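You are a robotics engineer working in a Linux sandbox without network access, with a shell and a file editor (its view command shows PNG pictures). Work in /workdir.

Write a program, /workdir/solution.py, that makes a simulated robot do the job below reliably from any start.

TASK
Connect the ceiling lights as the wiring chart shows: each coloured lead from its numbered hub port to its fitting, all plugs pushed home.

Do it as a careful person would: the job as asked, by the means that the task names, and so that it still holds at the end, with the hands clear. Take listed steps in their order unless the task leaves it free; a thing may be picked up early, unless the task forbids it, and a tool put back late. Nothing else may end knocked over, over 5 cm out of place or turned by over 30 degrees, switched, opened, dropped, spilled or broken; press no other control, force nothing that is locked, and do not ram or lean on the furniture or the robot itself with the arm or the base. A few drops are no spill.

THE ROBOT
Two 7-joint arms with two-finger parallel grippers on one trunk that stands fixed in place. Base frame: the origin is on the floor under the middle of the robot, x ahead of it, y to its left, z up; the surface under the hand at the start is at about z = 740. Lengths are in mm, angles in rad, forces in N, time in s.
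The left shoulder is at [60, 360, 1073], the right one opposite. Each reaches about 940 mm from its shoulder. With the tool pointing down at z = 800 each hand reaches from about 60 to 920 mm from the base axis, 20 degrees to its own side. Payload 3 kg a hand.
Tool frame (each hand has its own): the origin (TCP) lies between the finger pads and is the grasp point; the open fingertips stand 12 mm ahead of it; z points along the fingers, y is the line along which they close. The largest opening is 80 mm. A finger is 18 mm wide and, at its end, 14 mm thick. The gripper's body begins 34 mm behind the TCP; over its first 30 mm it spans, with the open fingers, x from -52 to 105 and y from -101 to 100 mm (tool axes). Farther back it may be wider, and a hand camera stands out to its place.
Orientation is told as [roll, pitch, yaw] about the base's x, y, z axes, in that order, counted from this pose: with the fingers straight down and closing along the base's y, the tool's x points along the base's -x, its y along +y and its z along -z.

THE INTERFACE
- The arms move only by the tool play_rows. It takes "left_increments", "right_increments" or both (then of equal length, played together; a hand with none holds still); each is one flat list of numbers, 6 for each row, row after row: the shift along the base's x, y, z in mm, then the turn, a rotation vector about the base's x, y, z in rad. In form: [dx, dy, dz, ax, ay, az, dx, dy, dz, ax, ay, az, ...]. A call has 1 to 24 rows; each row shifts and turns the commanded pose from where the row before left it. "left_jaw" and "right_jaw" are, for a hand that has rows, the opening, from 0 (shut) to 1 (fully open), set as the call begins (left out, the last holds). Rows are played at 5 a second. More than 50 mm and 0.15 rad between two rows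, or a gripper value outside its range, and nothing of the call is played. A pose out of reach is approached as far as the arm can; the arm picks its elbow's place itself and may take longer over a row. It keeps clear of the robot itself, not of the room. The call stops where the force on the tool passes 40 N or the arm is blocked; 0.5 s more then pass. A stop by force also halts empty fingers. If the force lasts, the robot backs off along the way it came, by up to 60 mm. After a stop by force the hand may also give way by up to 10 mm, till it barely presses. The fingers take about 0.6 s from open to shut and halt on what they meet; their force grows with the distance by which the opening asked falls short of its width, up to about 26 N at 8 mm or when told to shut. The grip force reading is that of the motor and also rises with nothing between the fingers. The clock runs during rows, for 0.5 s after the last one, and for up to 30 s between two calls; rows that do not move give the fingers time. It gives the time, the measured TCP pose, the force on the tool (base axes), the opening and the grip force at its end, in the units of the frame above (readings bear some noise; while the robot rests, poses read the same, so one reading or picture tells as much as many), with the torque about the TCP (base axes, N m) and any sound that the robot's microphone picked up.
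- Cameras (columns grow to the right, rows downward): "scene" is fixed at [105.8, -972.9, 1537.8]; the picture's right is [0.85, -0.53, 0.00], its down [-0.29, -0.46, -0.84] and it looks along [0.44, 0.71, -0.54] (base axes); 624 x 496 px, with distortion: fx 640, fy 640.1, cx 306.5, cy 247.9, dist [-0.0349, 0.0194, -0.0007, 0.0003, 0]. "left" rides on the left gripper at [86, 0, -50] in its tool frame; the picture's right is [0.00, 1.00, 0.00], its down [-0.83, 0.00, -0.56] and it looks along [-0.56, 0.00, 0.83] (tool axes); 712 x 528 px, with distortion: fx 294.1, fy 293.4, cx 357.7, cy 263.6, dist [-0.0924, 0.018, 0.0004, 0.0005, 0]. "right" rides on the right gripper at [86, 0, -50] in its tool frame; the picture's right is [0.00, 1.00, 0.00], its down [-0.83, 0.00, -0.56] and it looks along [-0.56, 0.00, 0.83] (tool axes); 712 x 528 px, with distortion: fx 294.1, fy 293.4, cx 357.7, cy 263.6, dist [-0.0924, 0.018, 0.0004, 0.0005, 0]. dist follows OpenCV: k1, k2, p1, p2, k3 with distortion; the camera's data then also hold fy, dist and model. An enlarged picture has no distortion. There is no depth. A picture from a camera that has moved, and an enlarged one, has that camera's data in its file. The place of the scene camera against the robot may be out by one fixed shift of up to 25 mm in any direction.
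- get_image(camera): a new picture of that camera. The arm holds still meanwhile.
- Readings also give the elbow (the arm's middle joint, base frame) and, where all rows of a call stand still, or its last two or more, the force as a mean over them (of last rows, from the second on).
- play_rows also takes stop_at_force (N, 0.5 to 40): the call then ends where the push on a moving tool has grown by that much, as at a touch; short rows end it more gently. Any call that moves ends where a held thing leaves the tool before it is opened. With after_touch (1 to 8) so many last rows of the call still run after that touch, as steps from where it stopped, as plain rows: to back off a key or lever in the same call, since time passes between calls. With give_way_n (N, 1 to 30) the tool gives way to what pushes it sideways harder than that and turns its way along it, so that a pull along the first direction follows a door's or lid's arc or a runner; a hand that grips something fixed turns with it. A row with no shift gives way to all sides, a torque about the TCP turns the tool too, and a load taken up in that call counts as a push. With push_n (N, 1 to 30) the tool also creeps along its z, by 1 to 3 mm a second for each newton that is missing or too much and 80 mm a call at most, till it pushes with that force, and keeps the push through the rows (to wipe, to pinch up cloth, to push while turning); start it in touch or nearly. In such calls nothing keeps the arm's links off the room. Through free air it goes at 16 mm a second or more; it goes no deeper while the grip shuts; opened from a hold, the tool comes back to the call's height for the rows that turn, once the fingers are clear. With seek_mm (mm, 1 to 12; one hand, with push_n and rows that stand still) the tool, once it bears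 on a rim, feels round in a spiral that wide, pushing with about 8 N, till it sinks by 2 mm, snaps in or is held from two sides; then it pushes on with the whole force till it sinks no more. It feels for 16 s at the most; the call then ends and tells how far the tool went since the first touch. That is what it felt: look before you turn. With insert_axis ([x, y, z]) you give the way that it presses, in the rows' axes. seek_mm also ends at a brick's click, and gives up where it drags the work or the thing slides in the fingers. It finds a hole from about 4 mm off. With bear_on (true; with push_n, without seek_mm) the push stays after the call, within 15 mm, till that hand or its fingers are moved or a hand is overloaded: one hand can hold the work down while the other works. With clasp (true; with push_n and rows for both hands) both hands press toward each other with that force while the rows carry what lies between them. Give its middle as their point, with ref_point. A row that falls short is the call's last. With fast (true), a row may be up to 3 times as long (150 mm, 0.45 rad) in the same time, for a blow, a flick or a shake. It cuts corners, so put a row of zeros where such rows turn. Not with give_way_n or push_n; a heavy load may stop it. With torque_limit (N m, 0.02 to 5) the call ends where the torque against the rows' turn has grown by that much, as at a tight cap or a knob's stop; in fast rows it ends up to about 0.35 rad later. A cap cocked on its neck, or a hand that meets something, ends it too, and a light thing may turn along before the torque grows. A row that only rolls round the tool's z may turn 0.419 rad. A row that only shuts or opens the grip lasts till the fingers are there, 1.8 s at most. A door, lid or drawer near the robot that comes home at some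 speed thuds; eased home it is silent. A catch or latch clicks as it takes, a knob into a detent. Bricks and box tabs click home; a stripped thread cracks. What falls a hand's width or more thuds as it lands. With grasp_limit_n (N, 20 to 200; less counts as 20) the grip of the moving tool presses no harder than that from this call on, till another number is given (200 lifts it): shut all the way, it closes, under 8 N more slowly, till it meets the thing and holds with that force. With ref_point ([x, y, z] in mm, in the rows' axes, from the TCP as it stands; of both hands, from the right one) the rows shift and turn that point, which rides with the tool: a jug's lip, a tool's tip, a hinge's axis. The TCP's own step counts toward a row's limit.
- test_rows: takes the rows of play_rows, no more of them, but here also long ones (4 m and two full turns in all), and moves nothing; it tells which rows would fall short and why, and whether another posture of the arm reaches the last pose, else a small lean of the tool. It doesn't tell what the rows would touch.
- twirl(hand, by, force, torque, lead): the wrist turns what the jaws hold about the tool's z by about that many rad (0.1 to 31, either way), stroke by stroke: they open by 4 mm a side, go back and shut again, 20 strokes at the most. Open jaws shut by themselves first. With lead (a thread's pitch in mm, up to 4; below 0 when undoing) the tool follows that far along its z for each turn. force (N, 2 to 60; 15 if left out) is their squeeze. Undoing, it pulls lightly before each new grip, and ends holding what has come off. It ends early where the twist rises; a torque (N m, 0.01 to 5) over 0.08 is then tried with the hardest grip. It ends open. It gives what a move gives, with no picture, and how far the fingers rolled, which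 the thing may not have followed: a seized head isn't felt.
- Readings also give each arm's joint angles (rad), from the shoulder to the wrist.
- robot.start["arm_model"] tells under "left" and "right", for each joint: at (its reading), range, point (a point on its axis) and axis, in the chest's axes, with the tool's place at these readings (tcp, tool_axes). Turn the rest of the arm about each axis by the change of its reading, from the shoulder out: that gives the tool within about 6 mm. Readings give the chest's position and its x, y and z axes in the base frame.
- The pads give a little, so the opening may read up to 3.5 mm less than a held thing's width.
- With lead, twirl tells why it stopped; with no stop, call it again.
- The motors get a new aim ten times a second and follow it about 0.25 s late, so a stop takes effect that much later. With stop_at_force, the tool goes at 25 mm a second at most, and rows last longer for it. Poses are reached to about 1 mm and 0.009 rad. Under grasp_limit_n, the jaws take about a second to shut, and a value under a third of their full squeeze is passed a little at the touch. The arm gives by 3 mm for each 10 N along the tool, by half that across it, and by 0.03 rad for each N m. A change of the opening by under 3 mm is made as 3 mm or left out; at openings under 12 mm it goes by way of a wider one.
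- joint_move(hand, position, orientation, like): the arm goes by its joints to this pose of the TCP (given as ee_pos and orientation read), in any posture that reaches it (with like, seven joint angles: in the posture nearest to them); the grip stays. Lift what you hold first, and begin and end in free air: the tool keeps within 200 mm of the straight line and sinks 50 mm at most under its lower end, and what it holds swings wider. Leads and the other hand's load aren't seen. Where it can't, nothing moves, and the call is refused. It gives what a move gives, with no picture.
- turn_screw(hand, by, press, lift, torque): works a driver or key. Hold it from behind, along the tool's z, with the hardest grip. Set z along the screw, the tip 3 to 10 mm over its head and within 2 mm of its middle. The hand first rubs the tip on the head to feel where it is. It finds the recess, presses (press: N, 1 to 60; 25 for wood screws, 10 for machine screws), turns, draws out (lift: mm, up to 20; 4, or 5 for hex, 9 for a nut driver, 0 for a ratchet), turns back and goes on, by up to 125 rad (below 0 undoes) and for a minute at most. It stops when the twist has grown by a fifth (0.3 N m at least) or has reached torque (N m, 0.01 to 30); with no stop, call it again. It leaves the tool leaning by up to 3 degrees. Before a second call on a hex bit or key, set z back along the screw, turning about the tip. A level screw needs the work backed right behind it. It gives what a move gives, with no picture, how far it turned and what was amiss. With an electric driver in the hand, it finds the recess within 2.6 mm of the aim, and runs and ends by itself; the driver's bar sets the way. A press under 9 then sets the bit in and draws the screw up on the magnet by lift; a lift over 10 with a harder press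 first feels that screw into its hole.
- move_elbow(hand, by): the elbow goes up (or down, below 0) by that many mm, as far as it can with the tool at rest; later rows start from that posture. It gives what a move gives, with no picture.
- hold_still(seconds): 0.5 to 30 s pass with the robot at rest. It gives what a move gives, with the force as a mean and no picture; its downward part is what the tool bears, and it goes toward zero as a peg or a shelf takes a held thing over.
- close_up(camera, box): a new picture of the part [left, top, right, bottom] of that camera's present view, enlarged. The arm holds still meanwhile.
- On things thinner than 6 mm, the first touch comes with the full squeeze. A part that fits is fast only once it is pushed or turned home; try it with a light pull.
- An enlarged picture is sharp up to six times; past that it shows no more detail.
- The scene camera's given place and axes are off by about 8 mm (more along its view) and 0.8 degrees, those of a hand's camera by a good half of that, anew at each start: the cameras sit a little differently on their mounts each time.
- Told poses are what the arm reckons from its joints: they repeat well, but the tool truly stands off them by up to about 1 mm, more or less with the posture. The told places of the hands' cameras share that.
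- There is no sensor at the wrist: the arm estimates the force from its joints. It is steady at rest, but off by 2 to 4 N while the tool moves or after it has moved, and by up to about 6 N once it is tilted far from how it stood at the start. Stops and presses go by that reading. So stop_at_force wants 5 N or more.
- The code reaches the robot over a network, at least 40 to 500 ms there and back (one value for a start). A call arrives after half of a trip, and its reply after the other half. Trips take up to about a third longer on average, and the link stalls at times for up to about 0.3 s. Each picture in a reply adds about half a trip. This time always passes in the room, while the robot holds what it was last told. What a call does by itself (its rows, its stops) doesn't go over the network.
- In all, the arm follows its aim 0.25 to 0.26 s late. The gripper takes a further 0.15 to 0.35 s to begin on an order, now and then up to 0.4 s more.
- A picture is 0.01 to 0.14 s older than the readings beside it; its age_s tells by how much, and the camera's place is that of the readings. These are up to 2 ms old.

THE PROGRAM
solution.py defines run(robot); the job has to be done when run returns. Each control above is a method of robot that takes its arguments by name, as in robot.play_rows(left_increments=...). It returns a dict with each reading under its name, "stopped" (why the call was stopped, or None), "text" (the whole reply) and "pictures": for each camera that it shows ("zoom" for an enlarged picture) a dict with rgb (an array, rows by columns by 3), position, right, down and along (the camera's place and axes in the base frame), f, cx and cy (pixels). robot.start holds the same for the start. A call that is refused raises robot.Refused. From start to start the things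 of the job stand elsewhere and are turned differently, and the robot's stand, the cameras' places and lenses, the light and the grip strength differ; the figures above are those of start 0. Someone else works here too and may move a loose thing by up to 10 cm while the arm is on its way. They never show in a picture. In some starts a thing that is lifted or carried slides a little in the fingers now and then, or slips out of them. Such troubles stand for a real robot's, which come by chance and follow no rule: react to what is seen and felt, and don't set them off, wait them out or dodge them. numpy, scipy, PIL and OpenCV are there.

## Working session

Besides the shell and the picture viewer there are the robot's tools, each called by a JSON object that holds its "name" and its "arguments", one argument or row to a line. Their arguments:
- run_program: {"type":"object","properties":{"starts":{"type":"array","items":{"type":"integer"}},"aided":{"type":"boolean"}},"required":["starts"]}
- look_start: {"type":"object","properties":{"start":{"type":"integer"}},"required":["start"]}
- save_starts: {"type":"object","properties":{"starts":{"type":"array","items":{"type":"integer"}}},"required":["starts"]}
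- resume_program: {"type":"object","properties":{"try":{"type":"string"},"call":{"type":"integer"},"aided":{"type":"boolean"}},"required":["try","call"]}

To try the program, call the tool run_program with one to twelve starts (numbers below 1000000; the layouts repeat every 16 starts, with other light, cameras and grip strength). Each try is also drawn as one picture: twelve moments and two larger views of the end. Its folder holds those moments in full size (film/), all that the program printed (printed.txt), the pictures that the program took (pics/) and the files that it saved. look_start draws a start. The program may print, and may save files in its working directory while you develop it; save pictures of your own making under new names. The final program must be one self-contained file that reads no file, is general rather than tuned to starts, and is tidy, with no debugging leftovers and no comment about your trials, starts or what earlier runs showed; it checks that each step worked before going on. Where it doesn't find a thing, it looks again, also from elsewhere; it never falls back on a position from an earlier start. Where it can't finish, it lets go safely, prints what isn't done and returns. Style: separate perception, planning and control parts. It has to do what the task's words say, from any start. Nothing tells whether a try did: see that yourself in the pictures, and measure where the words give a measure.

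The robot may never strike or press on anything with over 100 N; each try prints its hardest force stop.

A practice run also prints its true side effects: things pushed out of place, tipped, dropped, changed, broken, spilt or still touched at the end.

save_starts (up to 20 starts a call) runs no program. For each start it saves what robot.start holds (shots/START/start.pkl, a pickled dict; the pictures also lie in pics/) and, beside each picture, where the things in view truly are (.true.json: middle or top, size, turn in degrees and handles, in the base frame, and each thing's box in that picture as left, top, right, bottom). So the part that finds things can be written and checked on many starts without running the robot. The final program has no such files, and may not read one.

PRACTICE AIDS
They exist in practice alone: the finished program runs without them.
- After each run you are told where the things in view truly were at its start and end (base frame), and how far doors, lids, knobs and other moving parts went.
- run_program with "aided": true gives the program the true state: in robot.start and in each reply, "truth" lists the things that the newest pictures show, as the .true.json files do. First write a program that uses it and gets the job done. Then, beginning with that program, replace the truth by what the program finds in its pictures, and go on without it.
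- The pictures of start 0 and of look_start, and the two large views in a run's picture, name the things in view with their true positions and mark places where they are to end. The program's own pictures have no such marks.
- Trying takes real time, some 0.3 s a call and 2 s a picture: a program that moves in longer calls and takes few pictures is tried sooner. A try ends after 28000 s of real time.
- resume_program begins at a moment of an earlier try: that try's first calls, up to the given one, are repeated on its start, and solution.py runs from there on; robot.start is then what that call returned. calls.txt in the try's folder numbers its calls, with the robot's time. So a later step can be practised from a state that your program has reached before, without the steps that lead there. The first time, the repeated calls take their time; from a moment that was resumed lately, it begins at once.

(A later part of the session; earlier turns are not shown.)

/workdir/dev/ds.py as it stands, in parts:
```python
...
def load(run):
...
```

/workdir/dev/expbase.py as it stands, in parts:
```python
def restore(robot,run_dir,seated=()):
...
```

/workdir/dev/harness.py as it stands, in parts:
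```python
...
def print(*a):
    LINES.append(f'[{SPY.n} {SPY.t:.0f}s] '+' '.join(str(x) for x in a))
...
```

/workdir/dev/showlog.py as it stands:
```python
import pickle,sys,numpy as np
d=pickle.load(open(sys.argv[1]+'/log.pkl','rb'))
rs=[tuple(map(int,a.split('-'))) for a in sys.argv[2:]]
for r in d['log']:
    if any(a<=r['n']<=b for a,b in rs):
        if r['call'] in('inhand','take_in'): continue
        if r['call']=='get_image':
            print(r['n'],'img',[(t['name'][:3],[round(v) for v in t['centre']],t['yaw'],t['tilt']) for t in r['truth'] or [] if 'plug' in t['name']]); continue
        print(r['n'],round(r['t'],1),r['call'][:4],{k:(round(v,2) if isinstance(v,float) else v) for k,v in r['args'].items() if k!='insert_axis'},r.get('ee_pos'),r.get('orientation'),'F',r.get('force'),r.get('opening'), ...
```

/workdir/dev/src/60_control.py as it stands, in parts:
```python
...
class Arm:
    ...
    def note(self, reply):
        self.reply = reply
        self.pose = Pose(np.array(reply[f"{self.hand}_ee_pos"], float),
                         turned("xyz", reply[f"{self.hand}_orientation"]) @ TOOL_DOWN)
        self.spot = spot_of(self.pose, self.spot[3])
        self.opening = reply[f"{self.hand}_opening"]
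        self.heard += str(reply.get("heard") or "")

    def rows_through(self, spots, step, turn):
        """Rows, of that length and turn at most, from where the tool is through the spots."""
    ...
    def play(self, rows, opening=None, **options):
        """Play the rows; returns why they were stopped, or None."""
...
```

```bash
cd /workdir/dev; cat src/60_control.py src/70_job.py
```

```text
# ======================================================================
# Control: one arm
# ======================================================================

class Arm:
    def __init__(self, robot, hand):
        self.robot, self.hand = robot, hand
        self.mount, self.cast = np.zeros(6), np.zeros(3)
        self.spot = np.zeros(5)
        self.heard = ""
        self.note(robot.start)

    def note(self, reply):
        self.reply = reply
        self.pose = Pose(np.array(reply[f"{self.hand}_ee_pos"], float),
                         turned("xyz", reply[f"{self.hand}_orientation"]) @ TOOL_DOWN)
        self.spot = spot_of(self.pose, self.spot[3])
        self.opening = reply[f"{self.hand}_opening"]
        self.heard += str(reply.get("heard") or "")

    def rows_through(self, spots, step, turn):
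        """Rows, of that length and turn at most, from where the tool is through the spots."""
        path = [self.spot]
        for spot in spots:
            change = spot - path[-1]
            count = max(1, int(np.ceil(max(np.linalg.norm(change[:3]) / step, np.linalg.norm(change[3:]) / turn))))
            path += list(np.linspace(path[-1], spot, count + 1)[1:])
        poses = [self.pose] + [spot_pose(spot) for spot in path[1:]]
        return [np.r_[b.origin - a.origin, Rotation.from_matrix(b.axes @ a.axes.T).as_rotvec()]
                for a, b in zip(poses, poses[1:])]

    def play(self, rows, opening=None, **options):
        """Play the rows; returns why they were stopped, or None."""
        if opening is not None:
            options[f"{self.hand}_jaw"] = opening / 80
        for first in range(0, len(rows), 20):
            options[f"{self.hand}_increments"] = [float(value) for value in np.ravel(rows[first:first + 20])]
            self.note(self.robot.play_rows(**options))
            if self.reply["stopped"]:
                return self.reply["stopped"]
        return None

    def go(self, *spots, step=45.0, turn=0.13, opening=None, within=3.0):
        """Move through free air, and make sure of having arrived."""
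        for _ in range(3):
            stopped = self.play(self.rows_through(spots, step, turn), opening)
            if stopped:
                raise Trouble(f"the {self.hand} arm was {stopped}")
            miss = abs(self.spot - spots[-1])
            if miss[:3].max() < within and miss[3:].max() < 0.02:
                return
            spots, opening = spots[-1:], None
        if miss[:3].max() > 3 or miss[3:].max() > 0.04:
            raise Trouble(f"the {self.hand} arm cannot get there")

    def feel(self, spot, force, step=4.0):
        """Move slowly toward the spot until something is touched; returns by how much the tool fell short."""
        way = (spot - self.spot)[:3]
        self.play(self.rows_through([spot], step, 0.05), stop_at_force=force)
        return (spot - self.spot)[:3] @ way / max(np.linalg.norm(way), 1)

    def set_jaws(self, opening):
        self.play(np.zeros((1 if opening == 0 else 4, 6)), opening)

    def is_holding(self):
        return self.opening > 10 and self.reply[f"{self.hand}_gripper_force"] > 8

    def holds(self, count):
        """Whether the fingers are shut on so many plugs, across their width."""
        return abs(self.opening - count * (PLUG_WIDTH - 0.5)) < 1 + count

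    def push(self, way, seeking=False):
        """Press the held plug that way, straight or feeling round for the opening."""
        manner = {"push_n": 20, "seek_mm": 5} if seeking else {"push_n": 25}
        self.play(np.zeros((10, 6)), insert_axis=[float(value) for value in way], **manner)

    def push_in(self, home, way):
        """Push the held plug that way, toward the spot at which it is home; returns whether it snapped in."""
        self.heard = ""
        on_the_rim = self.feel(home + (*(2 * way), 0, 0), force=6, step=2.0) > PLUG_TIP - PLUG_SHOULDER + 1.5
        notes = [round((home - self.spot)[:3] @ way, 1)]
        for seeking in (on_the_rim, not on_the_rim):
            self.push(way, seeking)
            notes += [int(seeking), round((home - self.spot)[:3] @ way, 1), self.heard]
            if "snap" in self.heard:
                break
        print("   gap", *notes)
        return "snap" in self.heard

    def route(self, spot, height):
        """Spots that lead to this one over everything lower than that height."""
        here, there = (raised(end, max(0, height - end[2])) for end in (self.spot, spot))
        return [here, there, spot]

    def can_pass(self, spots):
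        rows = self.rows_through(spots, 400.0, 1.0)
        reply = self.robot.test_rows(**{f"{self.hand}_increments": [float(value) for value in np.ravel(rows)]})
        return not reply.get(f"{self.hand} hand would fall short")

    def picture(self):
        return self.robot.get_image(camera=self.hand)["pictures"][self.hand]

    def view(self):
        return View(self.picture(), self.mount, self.cast)

    def close_view(self, points):
        """An enlarged view of the points."""
        view = self.view()
        pixels, size = view.project(points), np.array(view.rgb.shape[1::-1])
        box = np.clip([pixels.min(0), pixels.max(0)], 0, size - 1).round().ravel()
        reply = self.robot.close_up(camera=self.hand, box=[int(value) for value in box])
        return View(reply["pictures"]["zoom"], self.mount)


# ======================================================================
# Control: the job
# ======================================================================

# Spots of the left hand, z over the table; the right hand's are their mirror images.
PARKED = np.array([450, 520, 310, 0, 0])
SURVEY = np.array([(660, 440, 260, 0, -0.15), (660, 120, 260, 0, -0.15), (680, -20, 180, 0.7, 0.3),
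                   (680, 30, 170, 0, 0.3), (680, 260, 170, 0, 0.3), (690, 330, 180, -0.7, 0.3),
                   (740, 40, 320, 0, 0.55)])
SURVEY_SHIFTS = np.array([(0, 0, 0, 0, 0), (-25, 30, 15, 0.15, 0), (-10, -30, 30, -0.15, 0)])
TRAVEL_HEIGHT, HOVER_HEIGHT = 140.0, 75.0
LOOK_YAWS = (0.0, 0.7, -0.7)


class Hindered(Trouble):
    """A plug cannot be taken as it lies."""


class Lost(Trouble):
    """A lead's loose plugs are nowhere to be seen."""


def mirrored(spot, hand, level):
    return raised(spot * (1, SIDE[hand], 1, SIDE[hand], 1), level)


class Job:
    def __init__(self, robot):
        self.robot = robot
        self.arms = {hand: Arm(robot, hand) for hand in HANDS}
        self.active = "right"
        self.level = NOMINAL_TABLE
        self.bench = None

    # ---- Getting about

    def travel(self, arm, spot, opening=80.0):
        up, *rest = arm.route(spot, self.level + TRAVEL_HEIGHT)
        if up[2] > arm.spot[2] + 5:
            arm.go(up)
        arm.go(*rest, opening=opening)

    def use(self, hand):
        """That arm, once the other is out of its way."""
        if hand != self.active:
            for other in set(HANDS) - {hand}:
                self.travel(self.arms[other], mirrored(PARKED, other, self.level))
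            self.active = hand
        return self.arms[hand]

    def feasible(self, moves):
        """The first of the moves that its arm can make, and that arm."""
        for move in moves[:12]:
            arm = self.use(move.hand)
            way = [move.start, raised(move.start, move.lift), raised(move.end, move.lift), move.end]
            if arm.can_pass(arm.route(move.start, self.level + TRAVEL_HEIGHT)[:2] + way):
                return move, arm
        raise Hindered("neither arm can make the move")

    def let_go(self):
        """After a mishap: set down whatever is held, clear of the boxes, and rise."""
        arm = self.arms[self.active]
        if arm.is_holding():
            clear = np.r_[min(arm.spot[0], self.bench.row.origin[0] - 95), arm.spot[1:]]
            arm.play(arm.rows_through([clear], 8.0, 0.1))
            self.set_down(arm, arm.spot)
        arm.play(arm.rows_through([raised(arm.spot, max(0, self.level + TRAVEL_HEIGHT - arm.spot[2]))], 20.0, 0.1))

    @contextmanager
    def attempt(self, what, lead=None):
        """A step that may fail: then the hand lets go, and the lead is marked for a different try."""
        try:
            yield
        except (Trouble, self.robot.Refused) as trouble:
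            print(f"{what}: {trouble}")
            if lead:
                lead.mishaps += 1
                lead.hindered = isinstance(trouble, Hindered)
            self.let_go()

    def withdraw(self):
        """Leave both hands open, and clear of the work."""
        for hand in (self.active, *(hand for hand in HANDS if hand != self.active)):
            with self.attempt("Withdrawing"):
                self.active = hand
                self.let_go()
                self.travel(self.arms[hand], mirrored(PARKED, hand, self.level))

    # ---- Looking

    def survey(self, shift):
        """Calibrate the cameras, and find the table, the sockets and what the chart asks for."""
        views, points = {}, []
        for hand in HANDS:
            arm, pictures = self.use(hand), []
            for spot in SURVEY:
                self.travel(arm, mirrored(spot + shift, hand, NOMINAL_TABLE))
                pictures.append(arm.picture())
            arm.mount, features = calibrate(pictures)
            arm.cast = colour_cast(pictures)
            views[hand] = [View(picture, arm.mount, arm.cast) for picture in pictures]
            points.append(features)
        points = np.vstack(points)
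        self.level = table_level(points)
        of_table = [view for hand in HANDS for view in views[hand][:2]]
        of_boxes = [view for hand in HANDS for view in views[hand][:-1]]
        sockets = name_sockets(of_boxes, find_sockets(of_boxes, self.level))
        face = middle(sockets.values()).origin[0]
        board = find_chart(points, face, self.level)
        arm = self.use("left" if board.origin[1] > 40 else "right")
        self.travel(arm, np.array([face - 40, board.origin[1], self.level + 320, 0, 0.55]) + shift)
        wiring = read_chart(arm.close_view(face_sheet(board, 240, -150, 170, 40).reshape(-1, 3)), board)
        self.bench = Bench(find_table(of_table, self.level, face), sockets, board, wiring)
        for view in of_table:
            self.take_in(Look(view, self.bench.table, np.array([face - 100, view.origin[1], self.level])), 260)

    def take_in(self, look, radius):
        """Note the leads whose loose plugs can all be seen near the look's aim; returns all sightings."""
        leads = [lead for lead in self.bench.leads if lead.open_sockets()]
        sightings = distinct([sighting for lead in leads for sighting in look.plugs(lead.colour, radius, self.bench.screens())])
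        for lead in leads:
            lead.take_from(sightings)
        return sightings

    def look_at(self, aim, yaw=0.0):
        """A look down on that place, with the arm in use if that reaches."""
        aim = np.array([*aim[:2], self.level])
        spot = np.array([*(aim - 20 * along(yaw) + 155 * UP), yaw, -0.1])
        hand = min(HANDS, key=lambda hand: (strain(hand, spot) + 2 * (hand != self.active), -SIDE[hand] * aim[1]))
        while strain(hand, spot) == np.inf:
            spot[:2] += 0.03 * (SHOULDER * (1, SIDE[hand]) - spot[:2])
        arm = self.use(hand)
        self.travel(arm, spot)
        return Look(arm.view(), self.bench.table, aim)

    def find(self, lead):
        """Look where the lead was last seen, then all along the table, from several sides."""
        aims = [(self.bench.row.origin[0] - 110, y, yaw) for yaw in (0, 0.5) for y in (0, 220, 440, -220, -440)]
        if lead.ends():
            x, y, _ = middle(lead.loose or lead.ends()).origin
            aims.sort(key=lambda aim: (aim[2], abs(aim[1] - y)))
            aims[:0] = [(x, y, yaw) for yaw in np.roll(LOOK_YAWS, -lead.mishaps)]
        sightings = []
        for x, y, yaw in aims:
            sightings = distinct(sightings + self.take_in(self.look_at((x, y), yaw), 190))
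            if lead.take_from(sightings):
                return
        raise Lost(f"the {lead.colour} lead cannot be found")

    def grip_of(self, arm, lead, grip, tolerance):
        """The pose of the held plug in the tool's frame: that one, unless its tip is seen farther off than so much."""
        pose, score = Look(arm.view(), self.bench.table, arm.pose.origin).held(lead.colour, arm.pose @ grip)
        if score < SURELY_HELD or not arm.holds(1):
            raise Trouble("the plug does not sit in the fingers as it should")
        seen, ends = arm.pose.inverse() @ pose, [(PLUG_TIP, 0, 0), (PLUG_REAR, 0, 0)]
        return seen if np.linalg.norm(seen.place(ends) - grip.place(ends), axis=1).max() > tolerance else grip

    def gap_at(self, lead, name):
        """How far the lead's plug stands out of that socket; None if it isn't seen there from any side."""
        home = home_pose(lead.sockets[name])
        for yaw in LOOK_YAWS:
            gap = self.look_at(home.place((-25, 0, 0)), yaw).gap(lead.colour, home)
            if gap is not None:
                return gap
        return None

    # ---- Handling plugs

    def slide(self, lead, moves):
        """Press the shut fingertips on a plug and slide it over the table."""
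        lead.hindered = False
        move, arm = self.feasible(moves)
        self.travel(arm, raised(move.start, HOVER_HEIGHT), opening=0.0)
        arm.go(raised(move.start, 30), step=20.0, within=1.5)
        if arm.feel(raised(move.start, -6), force=6, step=2.0) < 2:
            raise Trouble("the plug was not under the fingertips")
        rows = arm.rows_through([arm.spot + move.end - move.start], 7.0, 0.1)
        arm.play([np.zeros(6)] * 2 + rows, push_n=6)
        arm.play(arm.rows_through([raised(arm.spot, 20)], 5.0, 0.1))

    def pick(self, arm, lead, plugs, move):
        """Take hold of one plug or two, after a last look from just above."""
        self.travel(arm, raised(move.start, HOVER_HEIGHT))
        look = Look(arm.view(), self.bench.table, middle(plugs).origin)
        fits = [look.refit(lead.colour, plug) for plug in plugs]
        expected, seen = (self.bench.table.flat(middle(poses)) for poses in (plugs, [plug for plug, _ in fits]))
        if min(score for _, score in fits) < SURE - 0.08 or np.linalg.norm(seen.origin - expected.origin) > 7:
            raise Trouble("the plug is no longer where it was")
        spot = spot_of(seen @ expected.inverse() @ spot_pose(move.start), move.start[3])
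        self.grip(arm, spot, move.opening, len(plugs))
        lead.slid, lead.hindered = [], False

    def grip(self, arm, spot, opening, count):
        """Come down to the spot, and shut the fingers on so many plugs."""
        arm.go(raised(spot, 38), step=15.0, opening=opening, within=1.2)
        if arm.feel(spot, force=9) > 4:
            raise Hindered("the fingers met something on the way down")
        arm.set_jaws(0)
        if not arm.holds(count):
            held = arm.opening
            arm.set_jaws(opening)
            raise Hindered(f"the fingers closed to {held:.0f} mm")

    def set_down(self, arm, spot):
        floor = np.array([*spot[:2], self.level + 14, *spot[3:]])
        arm.play(arm.rows_through([raised(floor, min(35, arm.spot[2] - floor[2]))], 20.0, 0.1))
        arm.feel(floor, force=6, step=3.0)
        arm.set_jaws(min(80, arm.opening + 12))
        arm.play(arm.rows_through([raised(arm.spot, 16)], 8.0, 0.1))
        arm.set_jaws(80)

    def carry(self, lead, plugs, moves):
        """Lift the plugs, with their cable, over everything else and set them down."""
        move, arm = self.feasible(moves)
        self.pick(arm, lead, plugs, move)
        with self.following(arm, lead, plugs):
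            arm.go(raised(arm.spot, move.lift), step=25.0)
            arm.go(raised(move.end, move.lift), step=25.0, turn=0.1)
            self.set_down(arm, move.end)

    @contextmanager
    def following(self, arm, lead, plugs):
        """Keep track of held plugs, so that they are looked for where the hand ends."""
        start = arm.pose
        try:
            yield
        finally:
            shift = arm.pose @ start.inverse()
            lead.loose = [level_pose((*(shift @ plug).origin[:2], plug.origin[2]), (shift @ plug).heading)
                          if plug in plugs else plug for plug in lead.loose]

    def insert(self, lead, plug, name, moves):
        """Take the plug to the socket of that name and push it home."""
        move, arm = self.feasible(moves)
        socket = lead.sockets[name]
        self.pick(arm, lead, [plug], move)
        grip = spot_pose(raised(move.end, arm.spot[2] - move.start[2])).inverse() @ home_pose(socket)

        def spot_for(gap):
            return spot_of(home_pose(socket, gap) @ grip.inverse(), move.end[3])

        with self.following(arm, lead, [plug]):
            arm.go(raised(arm.spot, move.lift), step=15.0)
            arm.go(np.r_[spot_for(45)[:2], arm.spot[2], spot_for(45)[3:]], spot_for(45), step=20.0, turn=0.08)
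            for tolerance in (3, 0, 0):
                grip = self.grip_of(arm, lead, grip, tolerance)
                if not self.bench.gripper_fits(spot_for(0), PLUG_WIDTH, self.bench.fixtures, 1):
                    raise Trouble("the plug has tipped too far in the fingers")
                arm.go(spot_for(30), spot_for(19), step=10.0, turn=0.05, within=1.2)
                if arm.push_in(spot_for(0), socket.axes[:, 0]):
                    break
                print("   no snap")
                arm.go(spot_for(45), step=6.0)
            else:
                raise Trouble("the plug did not go home")
            lead.loose.remove(plug)
            lead.seated.add(name)
        self.release(arm)

    def release(self, arm):
        """Let go of a plug in its socket."""
        arm.set_jaws(PLUG_WIDTH + 8)
        arm.go(arm.spot + (-5, 0, 45, 0, 0), step=12.0)

    def press_home(self, socket, gap):
        """Take a plug that stands so far out of the socket, and push it in."""
        move, arm = self.feasible(self.bench.insertions(home_pose(socket, gap), socket, self.bench.fixtures, 1))
        self.travel(arm, raised(move.start, HOVER_HEIGHT))
        self.grip(arm, move.start, move.opening, 1)
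        arm.push(socket.axes[:, 0])
        self.release(arm)

    # ---- The steps of the job

    def lay_out(self):
        """Bring each lead, both plugs at once, to its lane."""
        bench = self.bench
        for lead in bench.leads:
            with self.attempt("Looking for the leads"):
                if not lead.loose:
                    self.find(lead)
        tries = Counter()
        while True:
            leads = [lead for lead in bench.leads if lead.loose and tries[lead] < 16]
            lead, _ = bench.next_carry(leads)
            if lead is None:
                return
            tries[lead] += 1
            with self.attempt(f"Laying out the {lead.colour} lead", lead):
                self.find(lead)
                chosen, lane = bench.next_carry(leads)
                if chosen is lead:
                    self.move_toward(lead, lane)

    def move_toward(self, lead, lane):
        """Carry both plugs to the lane, or slide them together for that, or else carry one alone."""
        bench = self.bench
        pair = middle(lead.loose)
        moves = not lead.hindered and are_gathered(lead.loose) and bench.carries(lead.loose, pair, lane, 5)
        if moves:
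            print(f"carry {lead.colour} to {lane.origin.round()}")
            return self.carry(lead, lead.loose, moves)
        parallel = all(abs(wrapped(plug.heading - pair.heading)) < 0.5 for plug in lead.loose)
        moves = parallel and len(lead.slid) < 6 and bench.gathering_slides(lead, lane)
        if moves:
            print(f"gather {lead.colour} {moves[0].start.round(2).tolist()} {(moves[0].end - moves[0].start)[:2].round()}")
            return self.slide(lead, moves)
        self.bring(lead, max(lead.loose, key=lambda plug: np.linalg.norm(plug.origin - lane.origin)), lane)

    def bring(self, lead, plug, goal):
        """Carry one plug toward the goal, or slide it free for that."""
        bench = self.bench
        moves = not lead.hindered and bench.carries_toward(plug, goal)
        if moves:
            print(f"bring {lead.colour}")
            return self.carry(lead, [plug], moves)
        print(f"loosen {lead.colour}")
        self.slide(lead, bench.freeing_slides(lead, plug, lambda pose, obstacles: bench.grasps(pose, 1, obstacles, 6)))

    def advance(self, lead):
        """Plug in the next end of the lead, or do what has to come before that."""
        bench = self.bench
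        self.find(lead)
        name = lead.next_socket()
        plug, socket = lead.plug_for(name), lead.sockets[name]
        moves = not lead.hindered and bench.insertions(plug, socket, bench.obstacles([plug]), 3)
        if moves:
            print(f"insert {lead.colour} {name} {moves[0].start.round(2).tolist()}")
            return self.insert(lead, plug, name, moves)
        moves = bench.insertions(plug, socket, [], 0) and bench.freeing_slides(
            lead, plug, lambda pose, obstacles: bench.insertions(pose, socket, obstacles, 6))
        if moves:
            print(f"free {lead.colour} {moves[0].start.round(2).tolist()} {(moves[0].end - moves[0].start)[:2].round()}")
            return self.slide(lead, moves)
        self.bring(lead, plug, socket)

    def connect(self, lead):
        for _ in range(16):
            if lead.open_sockets():
                with self.attempt(f"Plugging in the {lead.colour} lead", lead):
                    try:
                        self.advance(lead)
                    except Lost:
                        return

    def inspect(self):
        """Look at every socket and press home what stands out; returns whether all was found in order."""
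        in_order = True
        sockets = [(lead, name) for lead in self.bench.leads for name in lead.sockets]
        for lead, name in sorted(sockets, key=lambda item: -SIDE[self.active] * item[0].sockets[item[1]].origin[1]):
            with self.attempt(f"Checking {name}"):
                gap = self.gap_at(lead, name)
                print(f"check {name} {gap and round(gap, 1)}")
                if gap is None or gap > 3.5 or name not in lead.seated:
                    in_order = False
                    lead.seated.discard(name)
                    if gap is not None:
                        self.press_home(lead.sockets[name], gap)
                        lead.seated.add(name)
        return in_order

    def work(self):
        for shift in SURVEY_SHIFTS:
            with self.attempt("Survey"):
                if self.bench is None:
                    self.survey(shift)
        if self.bench is None:
            return
        self.lay_out()
        for _ in range(3):
            for lead in sorted(self.bench.leads, key=lambda lead: -lead.span):
                self.connect(lead)
            if self.inspect():
                return

    def left_undone(self):
        if self.bench is None:
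            return ["any lead, as the sockets or the chart could not be made out"]
        return [f"the {lead.colour} lead to {name}" for lead in self.bench.leads for name in lead.open_sockets()]


def run(robot):
    job = Job(robot)
    try:
        job.work()
    finally:
        job.withdraw()
        undone = job.left_undone()
        print("Not connected: " + "; ".join(undone) if undone else "All leads are connected.")
```

```bash
cd /workdir; python dev/showlog.py runs/030_start57 120-160 | cut -c1-330
```

```text
120 248.1 play {} [721.4, -366.7, 799.6] [-0.005, 0.001, 0.524] F [0.3, 0.2, -0.4] 0.0 21.6   
121 252.3 play {'stop_at_force': 6} [724.0, -366.9, 770.5] [0.002, 0.003, 0.524] F [0.7, 1.5, -1.1] 0.0 21.6 stopped in row 18 (right hand): the force on the tool changed by as much as was asked; the commanded pose now   
122 253.7 play {'push_n': 6} [717.4, -373.5, 770.3] [-0.002, -0.004, 0.525] F [1.8, 0.9, 4.9] 0.0 21.6   
123 255.1 play {} [715.5, -373.9, 786.5] [0.0, 0.0, 0.524] F [0.9, 0.7, -0.7] 0.0 21.3   
124 256.3 play {} [715.3, -373.7, 879.7] [0.0, -0.002, 0.524] F [-0.1, -0.2, -1.2] 0.0 21.4   
125 258.1 play {'right_jaw': 1.0} [701.3, -337.0, 895.2] [0.002, 0.105, -0.002] F [0.2, 1.0, -1.1] 80.0 0.1   
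126 img [('whi', [652, 178, 749], -89.0, 90), ('whi', [651, 206, 749], -90.0, 90), ('red', [726, -308, 749], 77.0, 90), ('red', [710, -371, 749], 79.0, 90), ('blu', [674, 417, 749], 55.0, 90), ('blu', [640, 370, 749], 55.0, 90), ('bla', [652, -208, 749], -89.0, 90), ('bla', [653, -180, 749], -91.0, 90)]
127 258.1 test {} None None F None None None   
128 265.8 play {'right_jaw': 0.0} [729.1, -310.4, 883.1] [0.004, 0.496, 2.52] F [0.9, -1.0, 1.2] 0.0 24.3   
129 267.6 play {'right_jaw': 0.0} [736.9, -304.9, 849.2] [0.002, 0.595, -3.136] F [0.3, 0.4, 1.4] 0.0 23.9   
130 268.9 play {} [734.9, -304.5, 802.0] [0.002, 0.606, -3.14] F [0.2, -1.4, 1.1] 0.0 23.7   
131 273.1 play {'stop_at_force': 6} [735.0, -303.7, 773.3] [-0.003, 0.601, 3.135] F [0.3, -1.4, 2.7] 0.0 24.1 stopped in row 18 (right hand): the force on the tool changed by as much as was asked; the commanded pose now   
132 275.1 play {'push_n': 6} [728.3, -336.5, 773.3] [0.002, 0.6, 3.14] F [2.6, 1.0, 9.5] 0.0 24.2   
133 276.5 play {} [727.6, -337.3, 789.1] [0.002, 0.6, 3.14] F [1.3, -0.6, 1.3] 0.0 24.4   
134 277.9 play {} [727.8, -336.8, 879.9] [-0.005, 0.595, 3.136] F [0.4, -1.2, 0.7] 0.0 24.0   
135 279.5 play {'right_jaw': 1.0} [723.2, -338.0, 882.2] [-0.005, 0.53, 2.697] F [1.3, -1.6, 1.5] 80.0 0.0   
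136 280.3 play {'right_jaw': 1.0} [722.3, -337.3, 883.1] [-0.011, 0.533, 2.662] F [2.2, -1.9, 1.1] 80.0 0.0   
137 281.1 play {} [721.2, -338.4, 882.9] [-0.011, 0.533, 2.663] F [2.3, -1.4, 1.8] 80.0 0.1   
138 281.9 play {} [720.3, -337.7, 884.9] [-0.016, 0.543, 2.623] F [1.4, -0.4, 1.4] 80.0 0.1   
139 282.7 play {} [719.8, -337.2, 885.1] [-0.018, 0.543, 2.614] F [1.5, 0.1, 2.0] 80.0 0.0   
140 283.5 play {} [718.5, -337.6, 886.8] [-0.023, 0.555, 2.585] F [2.0, -0.9, 1.7] 80.0 0.1   
141 284.2 play {} [718.6, -337.5, 886.6] [-0.023, 0.555, 2.585] F [1.8, -1.1, 1.2] 80.0 0.1   
142 285.1 play {'right_jaw': 1.0} [717.9, -338.2, 886.6] [-0.023, 0.555, 2.576] F [2.5, -0.9, 1.1] 80.0 0.1   
143 285.9 play {} [716.3, -337.9, 888.1] [-0.029, 0.557, 2.567] F [2.1, -1.7, 0.8] 80.0 0.0   
144 286.6 play {} [716.0, -338.3, 889.0] [-0.031, 0.557, 2.558] F [2.9, -1.8, 1.3] 80.0 0.0   
145 287.4 play {} [716.0, -338.4, 889.0] [-0.031, 0.557, 2.558] F [2.7, -1.8, 1.3] 80.0 0.0   
146 288.3 play {'right_jaw': 1.0} [715.1, -338.1, 889.9] [-0.031, 0.557, 2.558] F [2.6, -1.7, 1.1] 80.0 0.1   
147 289.1 play {'right_jaw': 1.0} [713.7, -338.2, 890.7] [-0.039, 0.567, 2.527] F [1.7, -1.6, 2.3] 80.0 0.0   
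148 289.8 play {} [713.6, -337.8, 891.7] [-0.038, 0.567, 2.518] F [0.5, -1.4, 2.1] 80.0 0.0   
149 290.6 play {} [712.6, -338.0, 891.4] [-0.047, 0.569, 2.506] F [1.3, -1.8, 1.6] 80.0 0.0   
150 291.4 play {} [712.1, -337.9, 893.8] [-0.049, 0.569, 2.498] F [1.6, -1.5, 2.0] 80.0 0.1   
151 292.2 play {} [710.9, -337.5, 893.9] [-0.047, 0.577, 2.48] F [1.1, -0.8, 1.8] 80.0 0.1   
152 293.0 play {} [710.9, -337.7, 894.0] [-0.045, 0.578, 2.48] F [1.0, -0.9, 1.9] 80.0 0.1   
153 293.8 play {'right_jaw': 1.0} [709.9, -338.2, 895.1] [-0.047, 0.578, 2.48] F [0.9, -1.4, 1.7] 80.0 0.1   
154 294.6 play {'right_jaw': 1.0} [709.9, -338.3, 895.0] [-0.046, 0.578, 2.48] F [0.9, -1.3, 1.8] 80.0 0.1   
155 295.4 play {} [709.5, -337.7, 895.9] [-0.046, 0.578, 2.472] F [1.0, -1.1, 0.7] 80.0 0.0   
156 296.2 play {} [708.4, -338.2, 896.9] [-0.058, 0.579, 2.457] F [1.6, -0.8, 0.4] 80.0 0.1   
157 297.0 play {} [708.5, -338.2, 896.7] [-0.056, 0.579, 2.457] F [1.7, -0.6, 0.3] 80.0 0.0   
158 297.8 play {'right_jaw': 1.0} [708.5, -338.2, 896.8] [-0.056, 0.579, 2.457] F [1.7, -0.6, 0.3] 80.0 0.1   
159 298.6 play {} [708.5, -338.2, 896.8] [-0.056, 0.579, 2.457] F [1.8, -0.6, 0.3] 80.0 0.1   
160 299.4 play {} [708.5, -338.2, 896.8] [-0.056, 0.579, 2.457] F [1.7, -0.7, 0.3] 80.0 0.0   
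```

```bash
cd /workdir; cat dev/showlog.py; python - <<'E'
import pickle
L=pickle.load(open('runs/030_start57/log.pkl','rb'))
print(type(L), len(L))
for i in (125,127,128,129,130,133,134,135,136,137,160,195,196,197):
    e=L[i]
    print(i, type(e))
    print(str(e)[:1800]); print()
E
```

```text
import pickle,sys,numpy as np
d=pickle.load(open(sys.argv[1]+'/log.pkl','rb'))
rs=[tuple(map(int,a.split('-'))) for a in sys.argv[2:]]
for r in d['log']:
    if any(a<=r['n']<=b for a,b in rs):
        if r['call'] in('inhand','take_in'): continue
        if r['call']=='get_image':
            print(r['n'],'img',[(t['name'][:3],[round(v) for v in t['centre']],t['yaw'],t['tilt']) for t in r['truth'] or [] if 'plug' in t['name']]); continue
        print(r['n'],round(r['t'],1),r['call'][:4],{k:(round(v,2) if isinstance(v,float) else v) for k,v in r['args'].items() if k!='insert_axis'},r.get('ee_pos'),r.get('orientation'),'F',r.get('force'),r.get('opening'),r.get('gripper_force'),(r['stopped'] or '')[:110],r['heard'] or '',r.get('short') or '')
<class 'dict'> 2Traceback (most recent call last):
  File "<stdin>", line 5, in <module>
KeyError: 125
```

```bash
cd /workdir; cat dev/harness.py; ls runs/030_start57; sed -n 125,140p runs/030_start57/calls.txt | cut -c1-400
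```

```text
# ---------------- development harness ----------------
import pickle, time, traceback
LOG=[]
class Spy:
    def __init__(s,r): s.r=r; s.start=r.start; s.Refused=r.Refused; s.n=0; s.truth=None; s.t=0; s.job=None
    def __getattr__(s,k):
        f=getattr(s.r,k)
        def g(**a):
            s.n+=1; out=f(**a); s.t=out.get('time',s.t)
            if out.get('truth') is not None and k in('get_image',): s.truth=out['truth']
            rec=dict(n=s.n,call=k,t=s.t,stopped=out.get('stopped'),heard=out.get('heard'),args={q:v for q,v in a.items() if 'increments' not in q})
            h=s.job.active
            if h and h+'_ee_pos' in out: rec.update({q:out[h+'_'+q] for q in('ee_pos','orientation','force','opening','gripper_force')})
            if k=='get_image':
                A=s.job.arms[a['camera']]; rec.update(truth=out.get('truth'),mount=A.mount,cast=A.cast,pose=(A.pose.origin,A.pose.axes),hand=a['camera'])
            if k=='test_rows': rec['short']=[v for q,v in out.items() if 'fall short' in q]
            LOG.append(rec); return out
        return g
def true_plugs(colour):
    return [(np.array(t['centre']),np.radians(t['yaw']+90),t['tilt']) for t in (SPY.truth or []) if t['name']==colour+' plug']
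def perr(colour,p):
    T=true_plugs(colour)
    if not T: return None
    c,h,tilt=min(T,key=lambda t:np.linalg.norm(t[0]-p.origin))
    return (p.origin-c).round(1).tolist(),round(np.degrees(wrapped(p.heading-h))),tilt
_print=print; LINES=[]
def print(*a):
    LINES.append(f'[{SPY.n} {SPY.t:.0f}s] '+' '.join(str(x) for x in a))
_take=Job.take_in
def take_in(self,look,radius):
    seen=_take(self,look,radius)
    LOG.append(dict(n=SPY.n,call='take_in',aim=look.aim,seen=[(p.origin,p.heading,sc,c) for p,sc,c in seen],seated={l.colour:set(l.seated) for l in self.bench.leads}))
    for p,sc,c in seen:
        e=perr(c,p)
        if e and SPY.n>36 and (np.abs(e[0]).max()>4 or abs(e[1])>6 or abs(e[2]-90)>6): print('   !!',c,p.origin.round(),round(float(sc),2),e)
    return seen
Job.take_in=take_in
def true_held(colour,pose):
    T=true_plugs(colour)
    if not T: return None
    c,h,t=min(T,key=lambda t:np.linalg.norm(t[0]-pose.origin))
    return Pose(c.astype(float),turned('yz',[-np.radians(t-90),h]))
def delta(a,b):
    d=a.inverse()@b; return d.origin.round(1).tolist(),round(np.degrees(Rotation.from_matrix(d.axes).as_rotvec()[1]))
_held=Look.held
def held(self,colour,pose):
    p,sc=_held(self,colour,pose); t=true_held(colour,pose)
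    LOG.append(dict(n=SPY.n,call='inhand',colour=colour,prior=(pose.origin,pose.axes),fit=(p.origin,p.axes)))
    print('   inhand fit',delta(pose,p),round(float(sc),2),'true',t and delta(pose,t))
    return p,sc
Look.held=held
def verdict(job):
    if not SPY.start.get('truth'): return ''
    T={}
    for r in [r for r in LOG if r['call']=='get_image'][-8:]:
        for t in r['truth']:
            if t['name'].endswith('plug'): T[t['name'],tuple(np.round(np.array(t['centre'])/10))]=t
    bad=[]
    for l in job.bench.leads:
        for k,s in l.sockets.items():
            h=home_pose(s).origin
            if not any(t['name']==l.colour+' plug' and t['centre'][0]>=760 and np.abs(t['centre']-h).max()<3.5 and abs(t['yaw']+90)<4 for t in T.values()): bad.append(l.colour+' '+k)
    return 'BAD '+str(bad) if bad else 'ALL HOME'
_run=run; _init=Job.__init__
def init(self,robot):
    robot.job=self; _init(self,robot)
Job.__init__=init
def run(robot):
    global SPY
    SPY=Spy(robot); t=time.process_time()
    v='?'
    try: _run(SPY); v=verdict(SPY.job)
    except Exception: print(traceback.format_exc()); v='CRASH'
    print(v)
    b=SPY.job.bench
    info=b and dict(table=vars(b.table),sockets={k:(p.origin,p.heading) for l in b.leads for k,p in l.sockets.items()},board=(b.fixtures[0][0].origin,b.fixtures[0][0].axes))
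    pickle.dump(dict(log=LOG,info=info),open('log.pkl','wb')); open('lines.txt','w').write('\n'.join(LINES)+'\n')
    _print('cpu',round(time.process_time()-t),'seated',b and sum(len(l.seated) for l in b.leads),'troubles',sum(': ' in l for l in LINES),v)
calls.txt
film
film.png
lines.txt
log.pkl
pics
printed.txt
solution.py
125 258.1 s play_rows
126 258.2 s get_image
127 261.2 s test_rows
128 265.8 s play_rows
129 267.6 s play_rows
130 268.9 s play_rows
131 273.1 s play_rows
132 275.1 s play_rows
133 276.5 s play_rows
134 277.9 s play_rows
135 279.5 s play_rows
136 280.3 s play_rows
137 281.1 s play_rows
138 281.9 s play_rows
139 282.7 s play_rows
140 283.5 s play_rows
```

```bash
cd /workdir; python - <<'E'
import pickle
L=pickle.load(open('runs/030_start57/log.pkl','rb'))['log']
for r in L:
    if 125<=r['n']<=140 or 193<=r['n']<=200:
        if r['call'] in ('play_rows','test_rows'): print(r['n'],r['call'],r.get('ee_pos'),r.get('orientation'),r['stopped'],r.get('short'))
E
cd dev; cat exp.sh; grep -n "def restore" -A32 *.py | head -70
```

```text
125 play_rows [701.3, -337.0, 895.2] [0.002, 0.105, -0.002] None None
127 test_rows None None None []
128 play_rows [729.1, -310.4, 883.1] [0.004, 0.496, 2.52] None None
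129 play_rows [736.9, -304.9, 849.2] [0.002, 0.595, -3.136] None None
130 play_rows [734.9, -304.5, 802.0] [0.002, 0.606, -3.14] None None
131 play_rows [735.0, -303.7, 773.3] [-0.003, 0.601, 3.135] stopped in row 18 (right hand): the force on the tool changed by as much as was asked; the commanded pose now lies on the row's line, as far along as the tool got None
132 play_rows [728.3, -336.5, 773.3] [0.002, 0.6, 3.14] None None
133 play_rows [727.6, -337.3, 789.1] [0.002, 0.6, 3.14] None None
134 play_rows [727.8, -336.8, 879.9] [-0.005, 0.595, 3.136] None None
135 play_rows [723.2, -338.0, 882.2] [-0.005, 0.53, 2.697] None None
136 play_rows [722.3, -337.3, 883.1] [-0.011, 0.533, 2.662] None None
137 play_rows [721.2, -338.4, 882.9] [-0.011, 0.533, 2.663] None None
138 play_rows [720.3, -337.7, 884.9] [-0.016, 0.543, 2.623] None None
139 play_rows [719.8, -337.2, 885.1] [-0.018, 0.543, 2.614] None None
140 play_rows [718.5, -337.6, 886.8] [-0.023, 0.555, 2.585] None None
193 play_rows [696.9, -338.0, 906.7] [-0.094, 0.614, 2.327] None None
194 play_rows [696.4, -338.2, 907.4] [-0.094, 0.623, 2.311] None None
195 play_rows [695.0, -337.8, 908.3] [-0.094, 0.623, 2.311] None None
196 play_rows [694.2, -337.1, 909.2] [-0.103, 0.623, 2.29] None None
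198 play_rows [694.3, -338.0, 909.1] [-0.101, 0.623, 2.29] None None
199 play_rows [693.5, -337.2, 910.3] [-0.101, 0.623, 2.29] None None
200 play_rows [692.5, -337.7, 910.4] [-0.108, 0.628, 2.279] None None
#!/bin/bash
cd /workdir/dev; cat src/*.py harness.py expbase.py $1 > ../solution.py
expbase.py:2:def restore(robot,run_dir,seated=()):
expbase.py-3-    global SPY
expbase.py-4-    SPY=Spy(robot); d=pickle.load(open('/workdir/runs/'+run_dir+'/log.pkl','rb')); I=d['info']
expbase.py-5-    job=Job(SPY)
expbase.py-6-    for r in d['log']:
expbase.py-7-        if r['call']=='get_image' and r['n']>40: job.arms[r['hand']].mount=r['mount']; job.arms[r['hand']].cast=r['cast']
expbase.py-8-    T=Table(**I['table']); job.level=T.level
expbase.py-9-    S={k.replace('port ','').replace('the ',''):level_pose(*v) for k,v in I['sockets'].items()}
expbase.py-10-    job.bench=Bench(T,S,Pose(*I['board']),dict(white=('1','white downlight'),red=('2','exit sign'),blue=('3','presence sensor'),black=('4','black downlight')))
expbase.py-11-    L={l.colour:l for l in job.bench.leads}
expbase.py-12-    for l in L.values(): l.seated={k for k in l.sockets if k in seated}
expbase.py-13-    return job,L
expbase.py-14-def state(colour): return [([round(v) for v in t['centre']],t['yaw'],t['tilt'],t['foot_top_z'][1]) for t in SPY.truth if t['name']==colour+' plug']
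expbase.py-15-def run(robot):
expbase.py-16-    try: experiment(robot)
expbase.py-17-    except Exception: print(traceback.format_exc())
expbase.py-18-    b=SPY.job.bench
expbase.py-19-    info=dict(table=vars(b.table),sockets={k:(p.origin,p.heading) for l in b.leads for k,p in l.sockets.items()},board=(b.fixtures[0][0].origin,b.fixtures[0][0].axes))
expbase.py-20-    pickle.dump(dict(log=LOG,info=info),open('log.pkl','wb')); open('lines.txt','w').write('\n'.join(LINES)+'\n')
expbase.py-21-    _print('\n'.join(l for l in LINES if '!!' not in l and 'inhand' not in l))
```

View /workdir/runs/030_start57/film.png

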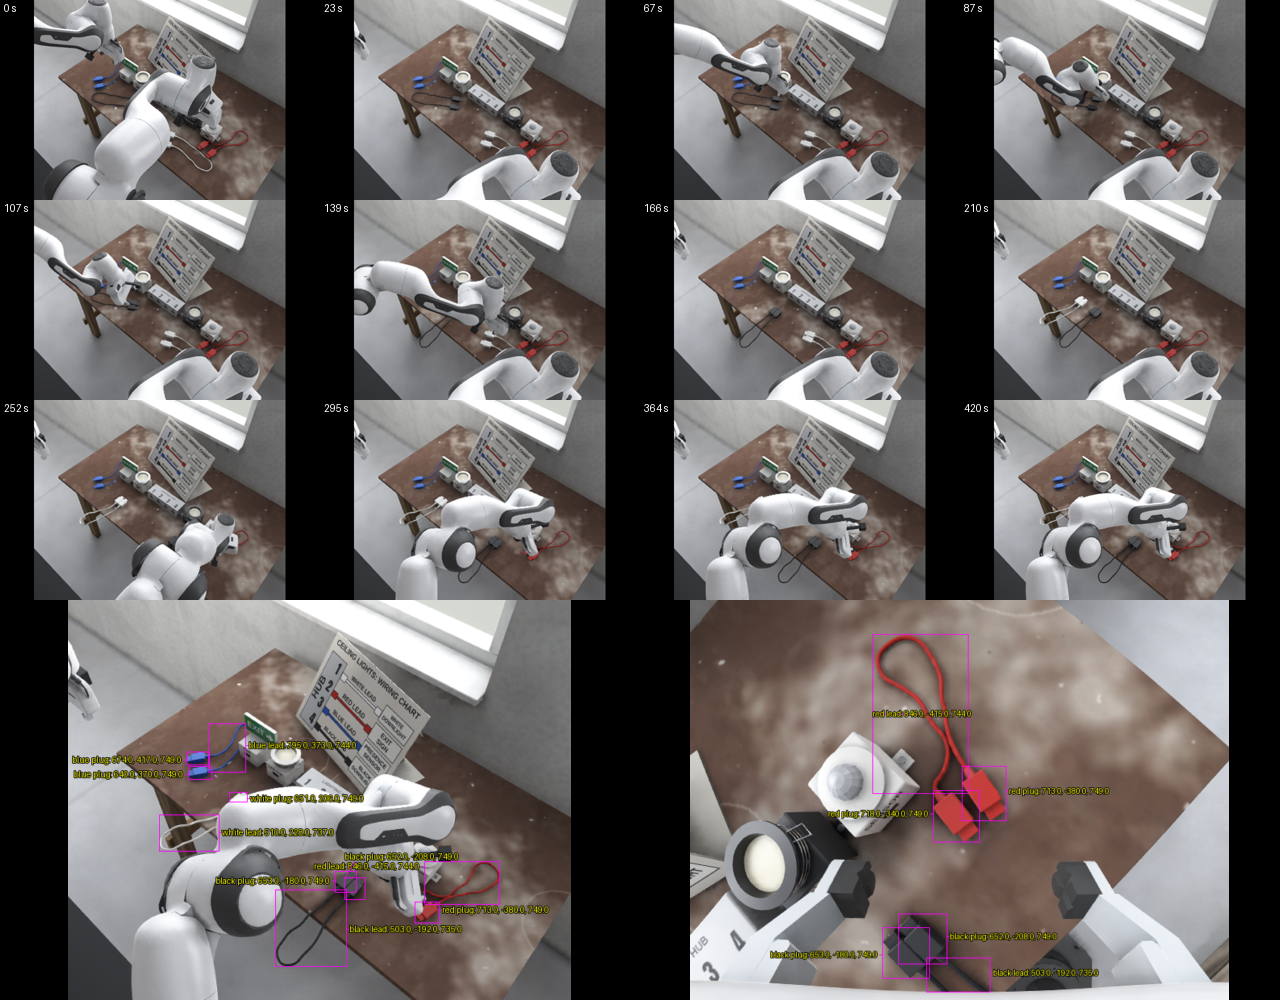

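```bash
cd /workdir/dev; cat > e.py <<'E'
def experiment(robot):
    job,L=restore(robot,'030_start57')
    job.active='right'; arm=job.arms['right']; arm.spot[3]=3.14; arm.note(robot.start)
    print(arm.spot, robot.start['right_joint angles'], robot.start['right_elbow'])
    print([ (j['range']) for j in robot.start['arm_model']['right']['joints']] if 'arm_model' in robot.start else 'no model')
    spot=np.array([695,-356,895,0,-0.1])
    rows=arm.rows_through([spot],45,0.13)
    r=robot.test_rows(right_increments=[float(v) for v in np.ravel(arm.rows_through([spot],400,1.0))]); print(r['text'])
    arm.play(rows[:20],80); print(arm.reply['text'])
    arm.play(arm.rows_through([spot],45,0.13)[:20],80); print(arm.reply['text'])
    print(list(arm.reply.keys()))
    r=robot.joint_move(hand='right',position=[695,-356,895],orientation=[0,0.1,0],like=[0.136, 0.021, 0.08, 2.227, -0.003, 0.894, 0.218]); print(r['text'])
E
python - <<'E'
import pickle
s=pickle.load(open('/workdir/shots/0/start.pkl','rb'))
print(s['arm_model']['right'])
E
./exp.sh e.py
```

```text
{'at': [0.13614, 0.02164, 0.08116, 2.22791, -0.00332, 0.89291, 0.21799], 'range': [[-2.86234, 2.86234], [-1.72788, 1.72788], [-2.86234, 2.86234], [0.10472, 3.03687], [-2.86234, 2.86234], [-0.57596, 3.12414], [-3.64774, 2.07694]], 'point': [[60.0, -360.0, 0.0], [60.0, -360.0, 0.0], [66.8, -359.1, 315.9], [147.3, -341.3, 314.2], [489.7, -265.4, 137.3], [489.7, -265.4, 137.3], [575.5, -246.4, 30.3]], 'axis': [[0.0, 0.0, 1.0], [-0.1357, 0.9908, 0.0], [0.0214, 0.0029, 0.9998], [-0.2155, 0.9765, 0.0017], [0.7599, 0.1688, -0.6277], [-0.2175, 0.9761, -0.0009], [-0.0005, -0.001, -1.0]], 'slides': [False, False, False, False, False, False, False], 'tcp': [575.5, -246.5, -69.7], 'tool_axes': [[-1.0, -0.0013, 0.0005], [-0.0013, 1.0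, -0.001], [-0.0005, -0.001, -1.0]]}
```

{"name": "resume_program", "arguments": {
  "try": "030_start57",
  "call": 134,
  "aided": true
}}

```text
start 57: the program ran to its end; ended at 278 s after 0 calls; force stops 0; side effects: none; picture: runs/031_start57/film.png
truly, at the start (base frame, mm): white lead middle [660.0, -302.0, 744.0]; white plug middle [668.0, -144.0, 749.0], turned 21.0 degrees; white plug middle [614.0, -165.0, 749.0], turned 21.0 degrees; red lead middle [846.0, -401.0, 744.0]; red plug middle [726.0, -308.0, 749.0], turned 77.0 degrees; red plug middle [716.0, -365.0, 749.0], turned 79.0 degrees; blue lead middle [795.0, 373.0, 744.0]; blue plug middle [674.0, 417.0, 749.0], turned 55.0 degrees; blue plug middle [640.0, 370.0, 749.0], turned 55.0 degrees; black lead middle [621.0, 253.0, 744.0]; black plug middle [669.0, 107.0, 749.0], turned -151.0 degrees; black plug middle [720.0, 135.0, 749.0], turned -151.0 degrees
truly, at the end (base frame, mm): white lead middle [510.0, 228.0, 737.0]; white plug middle [652.0, 178.0, 749.0], turned -89.0 degrees; white plug middle [651.0, 206.0, 749.0], turned -90.0 degrees; red lead middle [846.0, -415.0, 744.0]; red plug middle [718.0, -340.0, 749.0], turned 83.0 degrees; red plug middle [713.0, -380.0, 749.0], turned 77.0 degrees; blue lead middle [795.0, 373.0, 744.0]; blue plug middle [674.0, 417.0, 749.0], turned 55.0 degrees; blue plug middle [640.0, 370.0, 749.0], turned 55.0 degrees; black lead middle [503.0, -192.0, 735.0]; black plug middle [652.0, -208.0, 749.0], turned -89.0 degrees; black plug middle [653.0, -180.0, 749.0], turned -91.0 degrees
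[0 0s] [ 7.27800000e+02 -3.36500000e+02  8.79800000e+02  3.13880256e+00
 -5.95009782e-01] [0.469, 0.782, -0.724, 1.674, -1.89, -0.475, -0.991] [321.9, -287.9, 1253.9]
[0 0s] Traceback (most recent call last):
  File "solution.py", line 1608, in run
    try: experiment(robot)
         ~~~~~~~~~~^^^^^^^
  File "solution.py", line 1618, in experiment
    print([ (j['range']) for j in robot.start['arm_model']['right']['joints']] if 'arm_model' in robot.start else 'no model')
                                  ~~~~~~~~~~~~~~~~~~~~~~~~~~~~~~~~~^^^^^^^^^^
KeyError: 'joints'
```

```bash
cd /workdir/dev; sed -i '/arm_model/d' e.py; ./exp.sh e.py
```

```text
(no output)
```

{"name": "resume_program", "arguments": {
  "try": "030_start57",
  "call": 134,
  "aided": true
}}

```text
start 57: the program ran to its end; ended at 285 s after 4 calls; force stops 0; side effects: none; picture: runs/032_start57/film.png
truly, at the start (base frame, mm): white lead middle [660.0, -302.0, 744.0]; white plug middle [668.0, -144.0, 749.0], turned 21.0 degrees; white plug middle [614.0, -165.0, 749.0], turned 21.0 degrees; red lead middle [846.0, -401.0, 744.0]; red plug middle [726.0, -308.0, 749.0], turned 77.0 degrees; red plug middle [716.0, -365.0, 749.0], turned 79.0 degrees; blue lead middle [795.0, 373.0, 744.0]; blue plug middle [674.0, 417.0, 749.0], turned 55.0 degrees; blue plug middle [640.0, 370.0, 749.0], turned 55.0 degrees; black lead middle [621.0, 253.0, 744.0]; black plug middle [669.0, 107.0, 749.0], turned -151.0 degrees; black plug middle [720.0, 135.0, 749.0], turned -151.0 degrees
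truly, at the end (base frame, mm): white lead middle [510.0, 228.0, 737.0]; white plug middle [652.0, 178.0, 749.0], turned -89.0 degrees; white plug middle [651.0, 206.0, 749.0], turned -90.0 degrees; red lead middle [846.0, -415.0, 744.0]; red plug middle [718.0, -340.0, 749.0], turned 83.0 degrees; red plug middle [713.0, -380.0, 749.0], turned 77.0 degrees; blue lead middle [795.0, 373.0, 744.0]; blue plug middle [674.0, 417.0, 749.0], turned 55.0 degrees; blue plug middle [640.0, 370.0, 749.0], turned 55.0 degrees; black lead middle [503.0, -192.0, 735.0]; black plug middle [652.0, -208.0, 749.0], turned -89.0 degrees; black plug middle [653.0, -180.0, 749.0], turned -91.0 degrees
ow: [333.0, -262.1, 1223.1]
right hand out of reach, approached as far as the arm can: row 4 (row 4: joint 5, 6 at its end (1 is at the shoulder); short by 1.0 mm and 0.052 rad)
right joints allow a turn about the tool's z of: [1.745, -4.014]
chest position: [-0.1, 0.1, 1073.1]
chest axes: [[1.0, 0.0, 0.0001], [0.0, 1.0, -0.0001], [-0.0001, 0.0001, 1.0]]
[2 280s] time: 280.4
left_ee_pos: [450.5, 520.6, 1051.0]
left_orientation: [0.002, 0.002, 0.003]
left_force: [-0.8, 0.8, -0.7]
left_wrist_torque: [-0.14, -0.14, -0.03]
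left_opening: 80.0
left_gripper_force: 0.1
left_joint angles: [-0.129, -0.367, -0.25, 2.501, -0.108, 1.0, -0.3]
left_elbow: [19.0, 374.8, 1396.9]
right_ee_pos: [721.6, -340.3, 882.8]
right_orientation: [-0.002, 0.532, 2.681]
right_force: [1.7, -2.2, 1.7]
right_wrist_torque: [0.18, 0.17, 0.06]
right_opening: 80.0
right_gripper_force: 0.1
right_joint angles: [0.515, 0.88, -0.627, 1.36, -2.847, -0.569, 0.438]
right_elbow: [333.0, -261.2, 1223.0]
right hand out of reach, approached as far as the arm can: row 1 (row 1: joint 5, 6 at its end (1 is at the shoulder); short by 1.0 mm and 0.122 rad)
right joints allow a turn about the tool's z of: [1.745, -4.014]
chest position: [0.0, 0.0, 1073.1]
chest axes: [[1.0, 0.0, 0.0], [0.0, 1.0, 0.0], [0.0, 0.0, 1.0]]
[2 280s] ['stopped', 'text', 'time', 'left_ee_pos', 'left_orientation', 'left_force', 'left_wrist_torque', 'left_opening', 'left_gripper_force', 'left_joint angles', 'left_elbow', 'right_ee_pos', 'right_orientation', 'right_force', 'right_wrist_torque', 'right_opening', 'right_gripper_force', 'right_joint angles', 'right_elbow', 'right hand out of reach, approached as far as the arm can', "right joints allow a turn about the tool's z of", 'chest position', 'chest axes', 'truth', 'pictures']
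[2 280s] time: 285.1
left_ee_pos: [450.6, 520.5, 1051.1]
left_orientation: [0.002, 0.002, 0.003]
left_force: [0.0, 1.1, -0.3]
left_wrist_torque: [-0.16, 0.06, 0.05]
left_opening: 80.0
left_gripper_force: 0.0
left_joint angles: [-0.127, -0.367, -0.25, 2.501, -0.108, 1.0, -0.3]
left_elbow: [19.0, 374.8, 1396.9]
right_ee_pos: [695.0, -355.9, 894.8]
right_orientation: [0.003, 0.101, 0.0]
right_force: [-0.3, -0.7, -1.0]
right_wrist_torque: [-0.02, -0.26, -0.02]
right_opening: 80.0
right_gripper_force: 0.1
right_joint angles: [0.016, 0.518, -0.012, 1.789, 0.01, 0.934, 0.0]
right_elbow: [288.0, -357.1, 1306.1]
chest position: [0.0, -0.1, 1073.1]
chest axes: [[1.0, 0.0, 0.0], [0.0, 1.0, 0.0001], [0.0, -0.0001, 1.0]]
```

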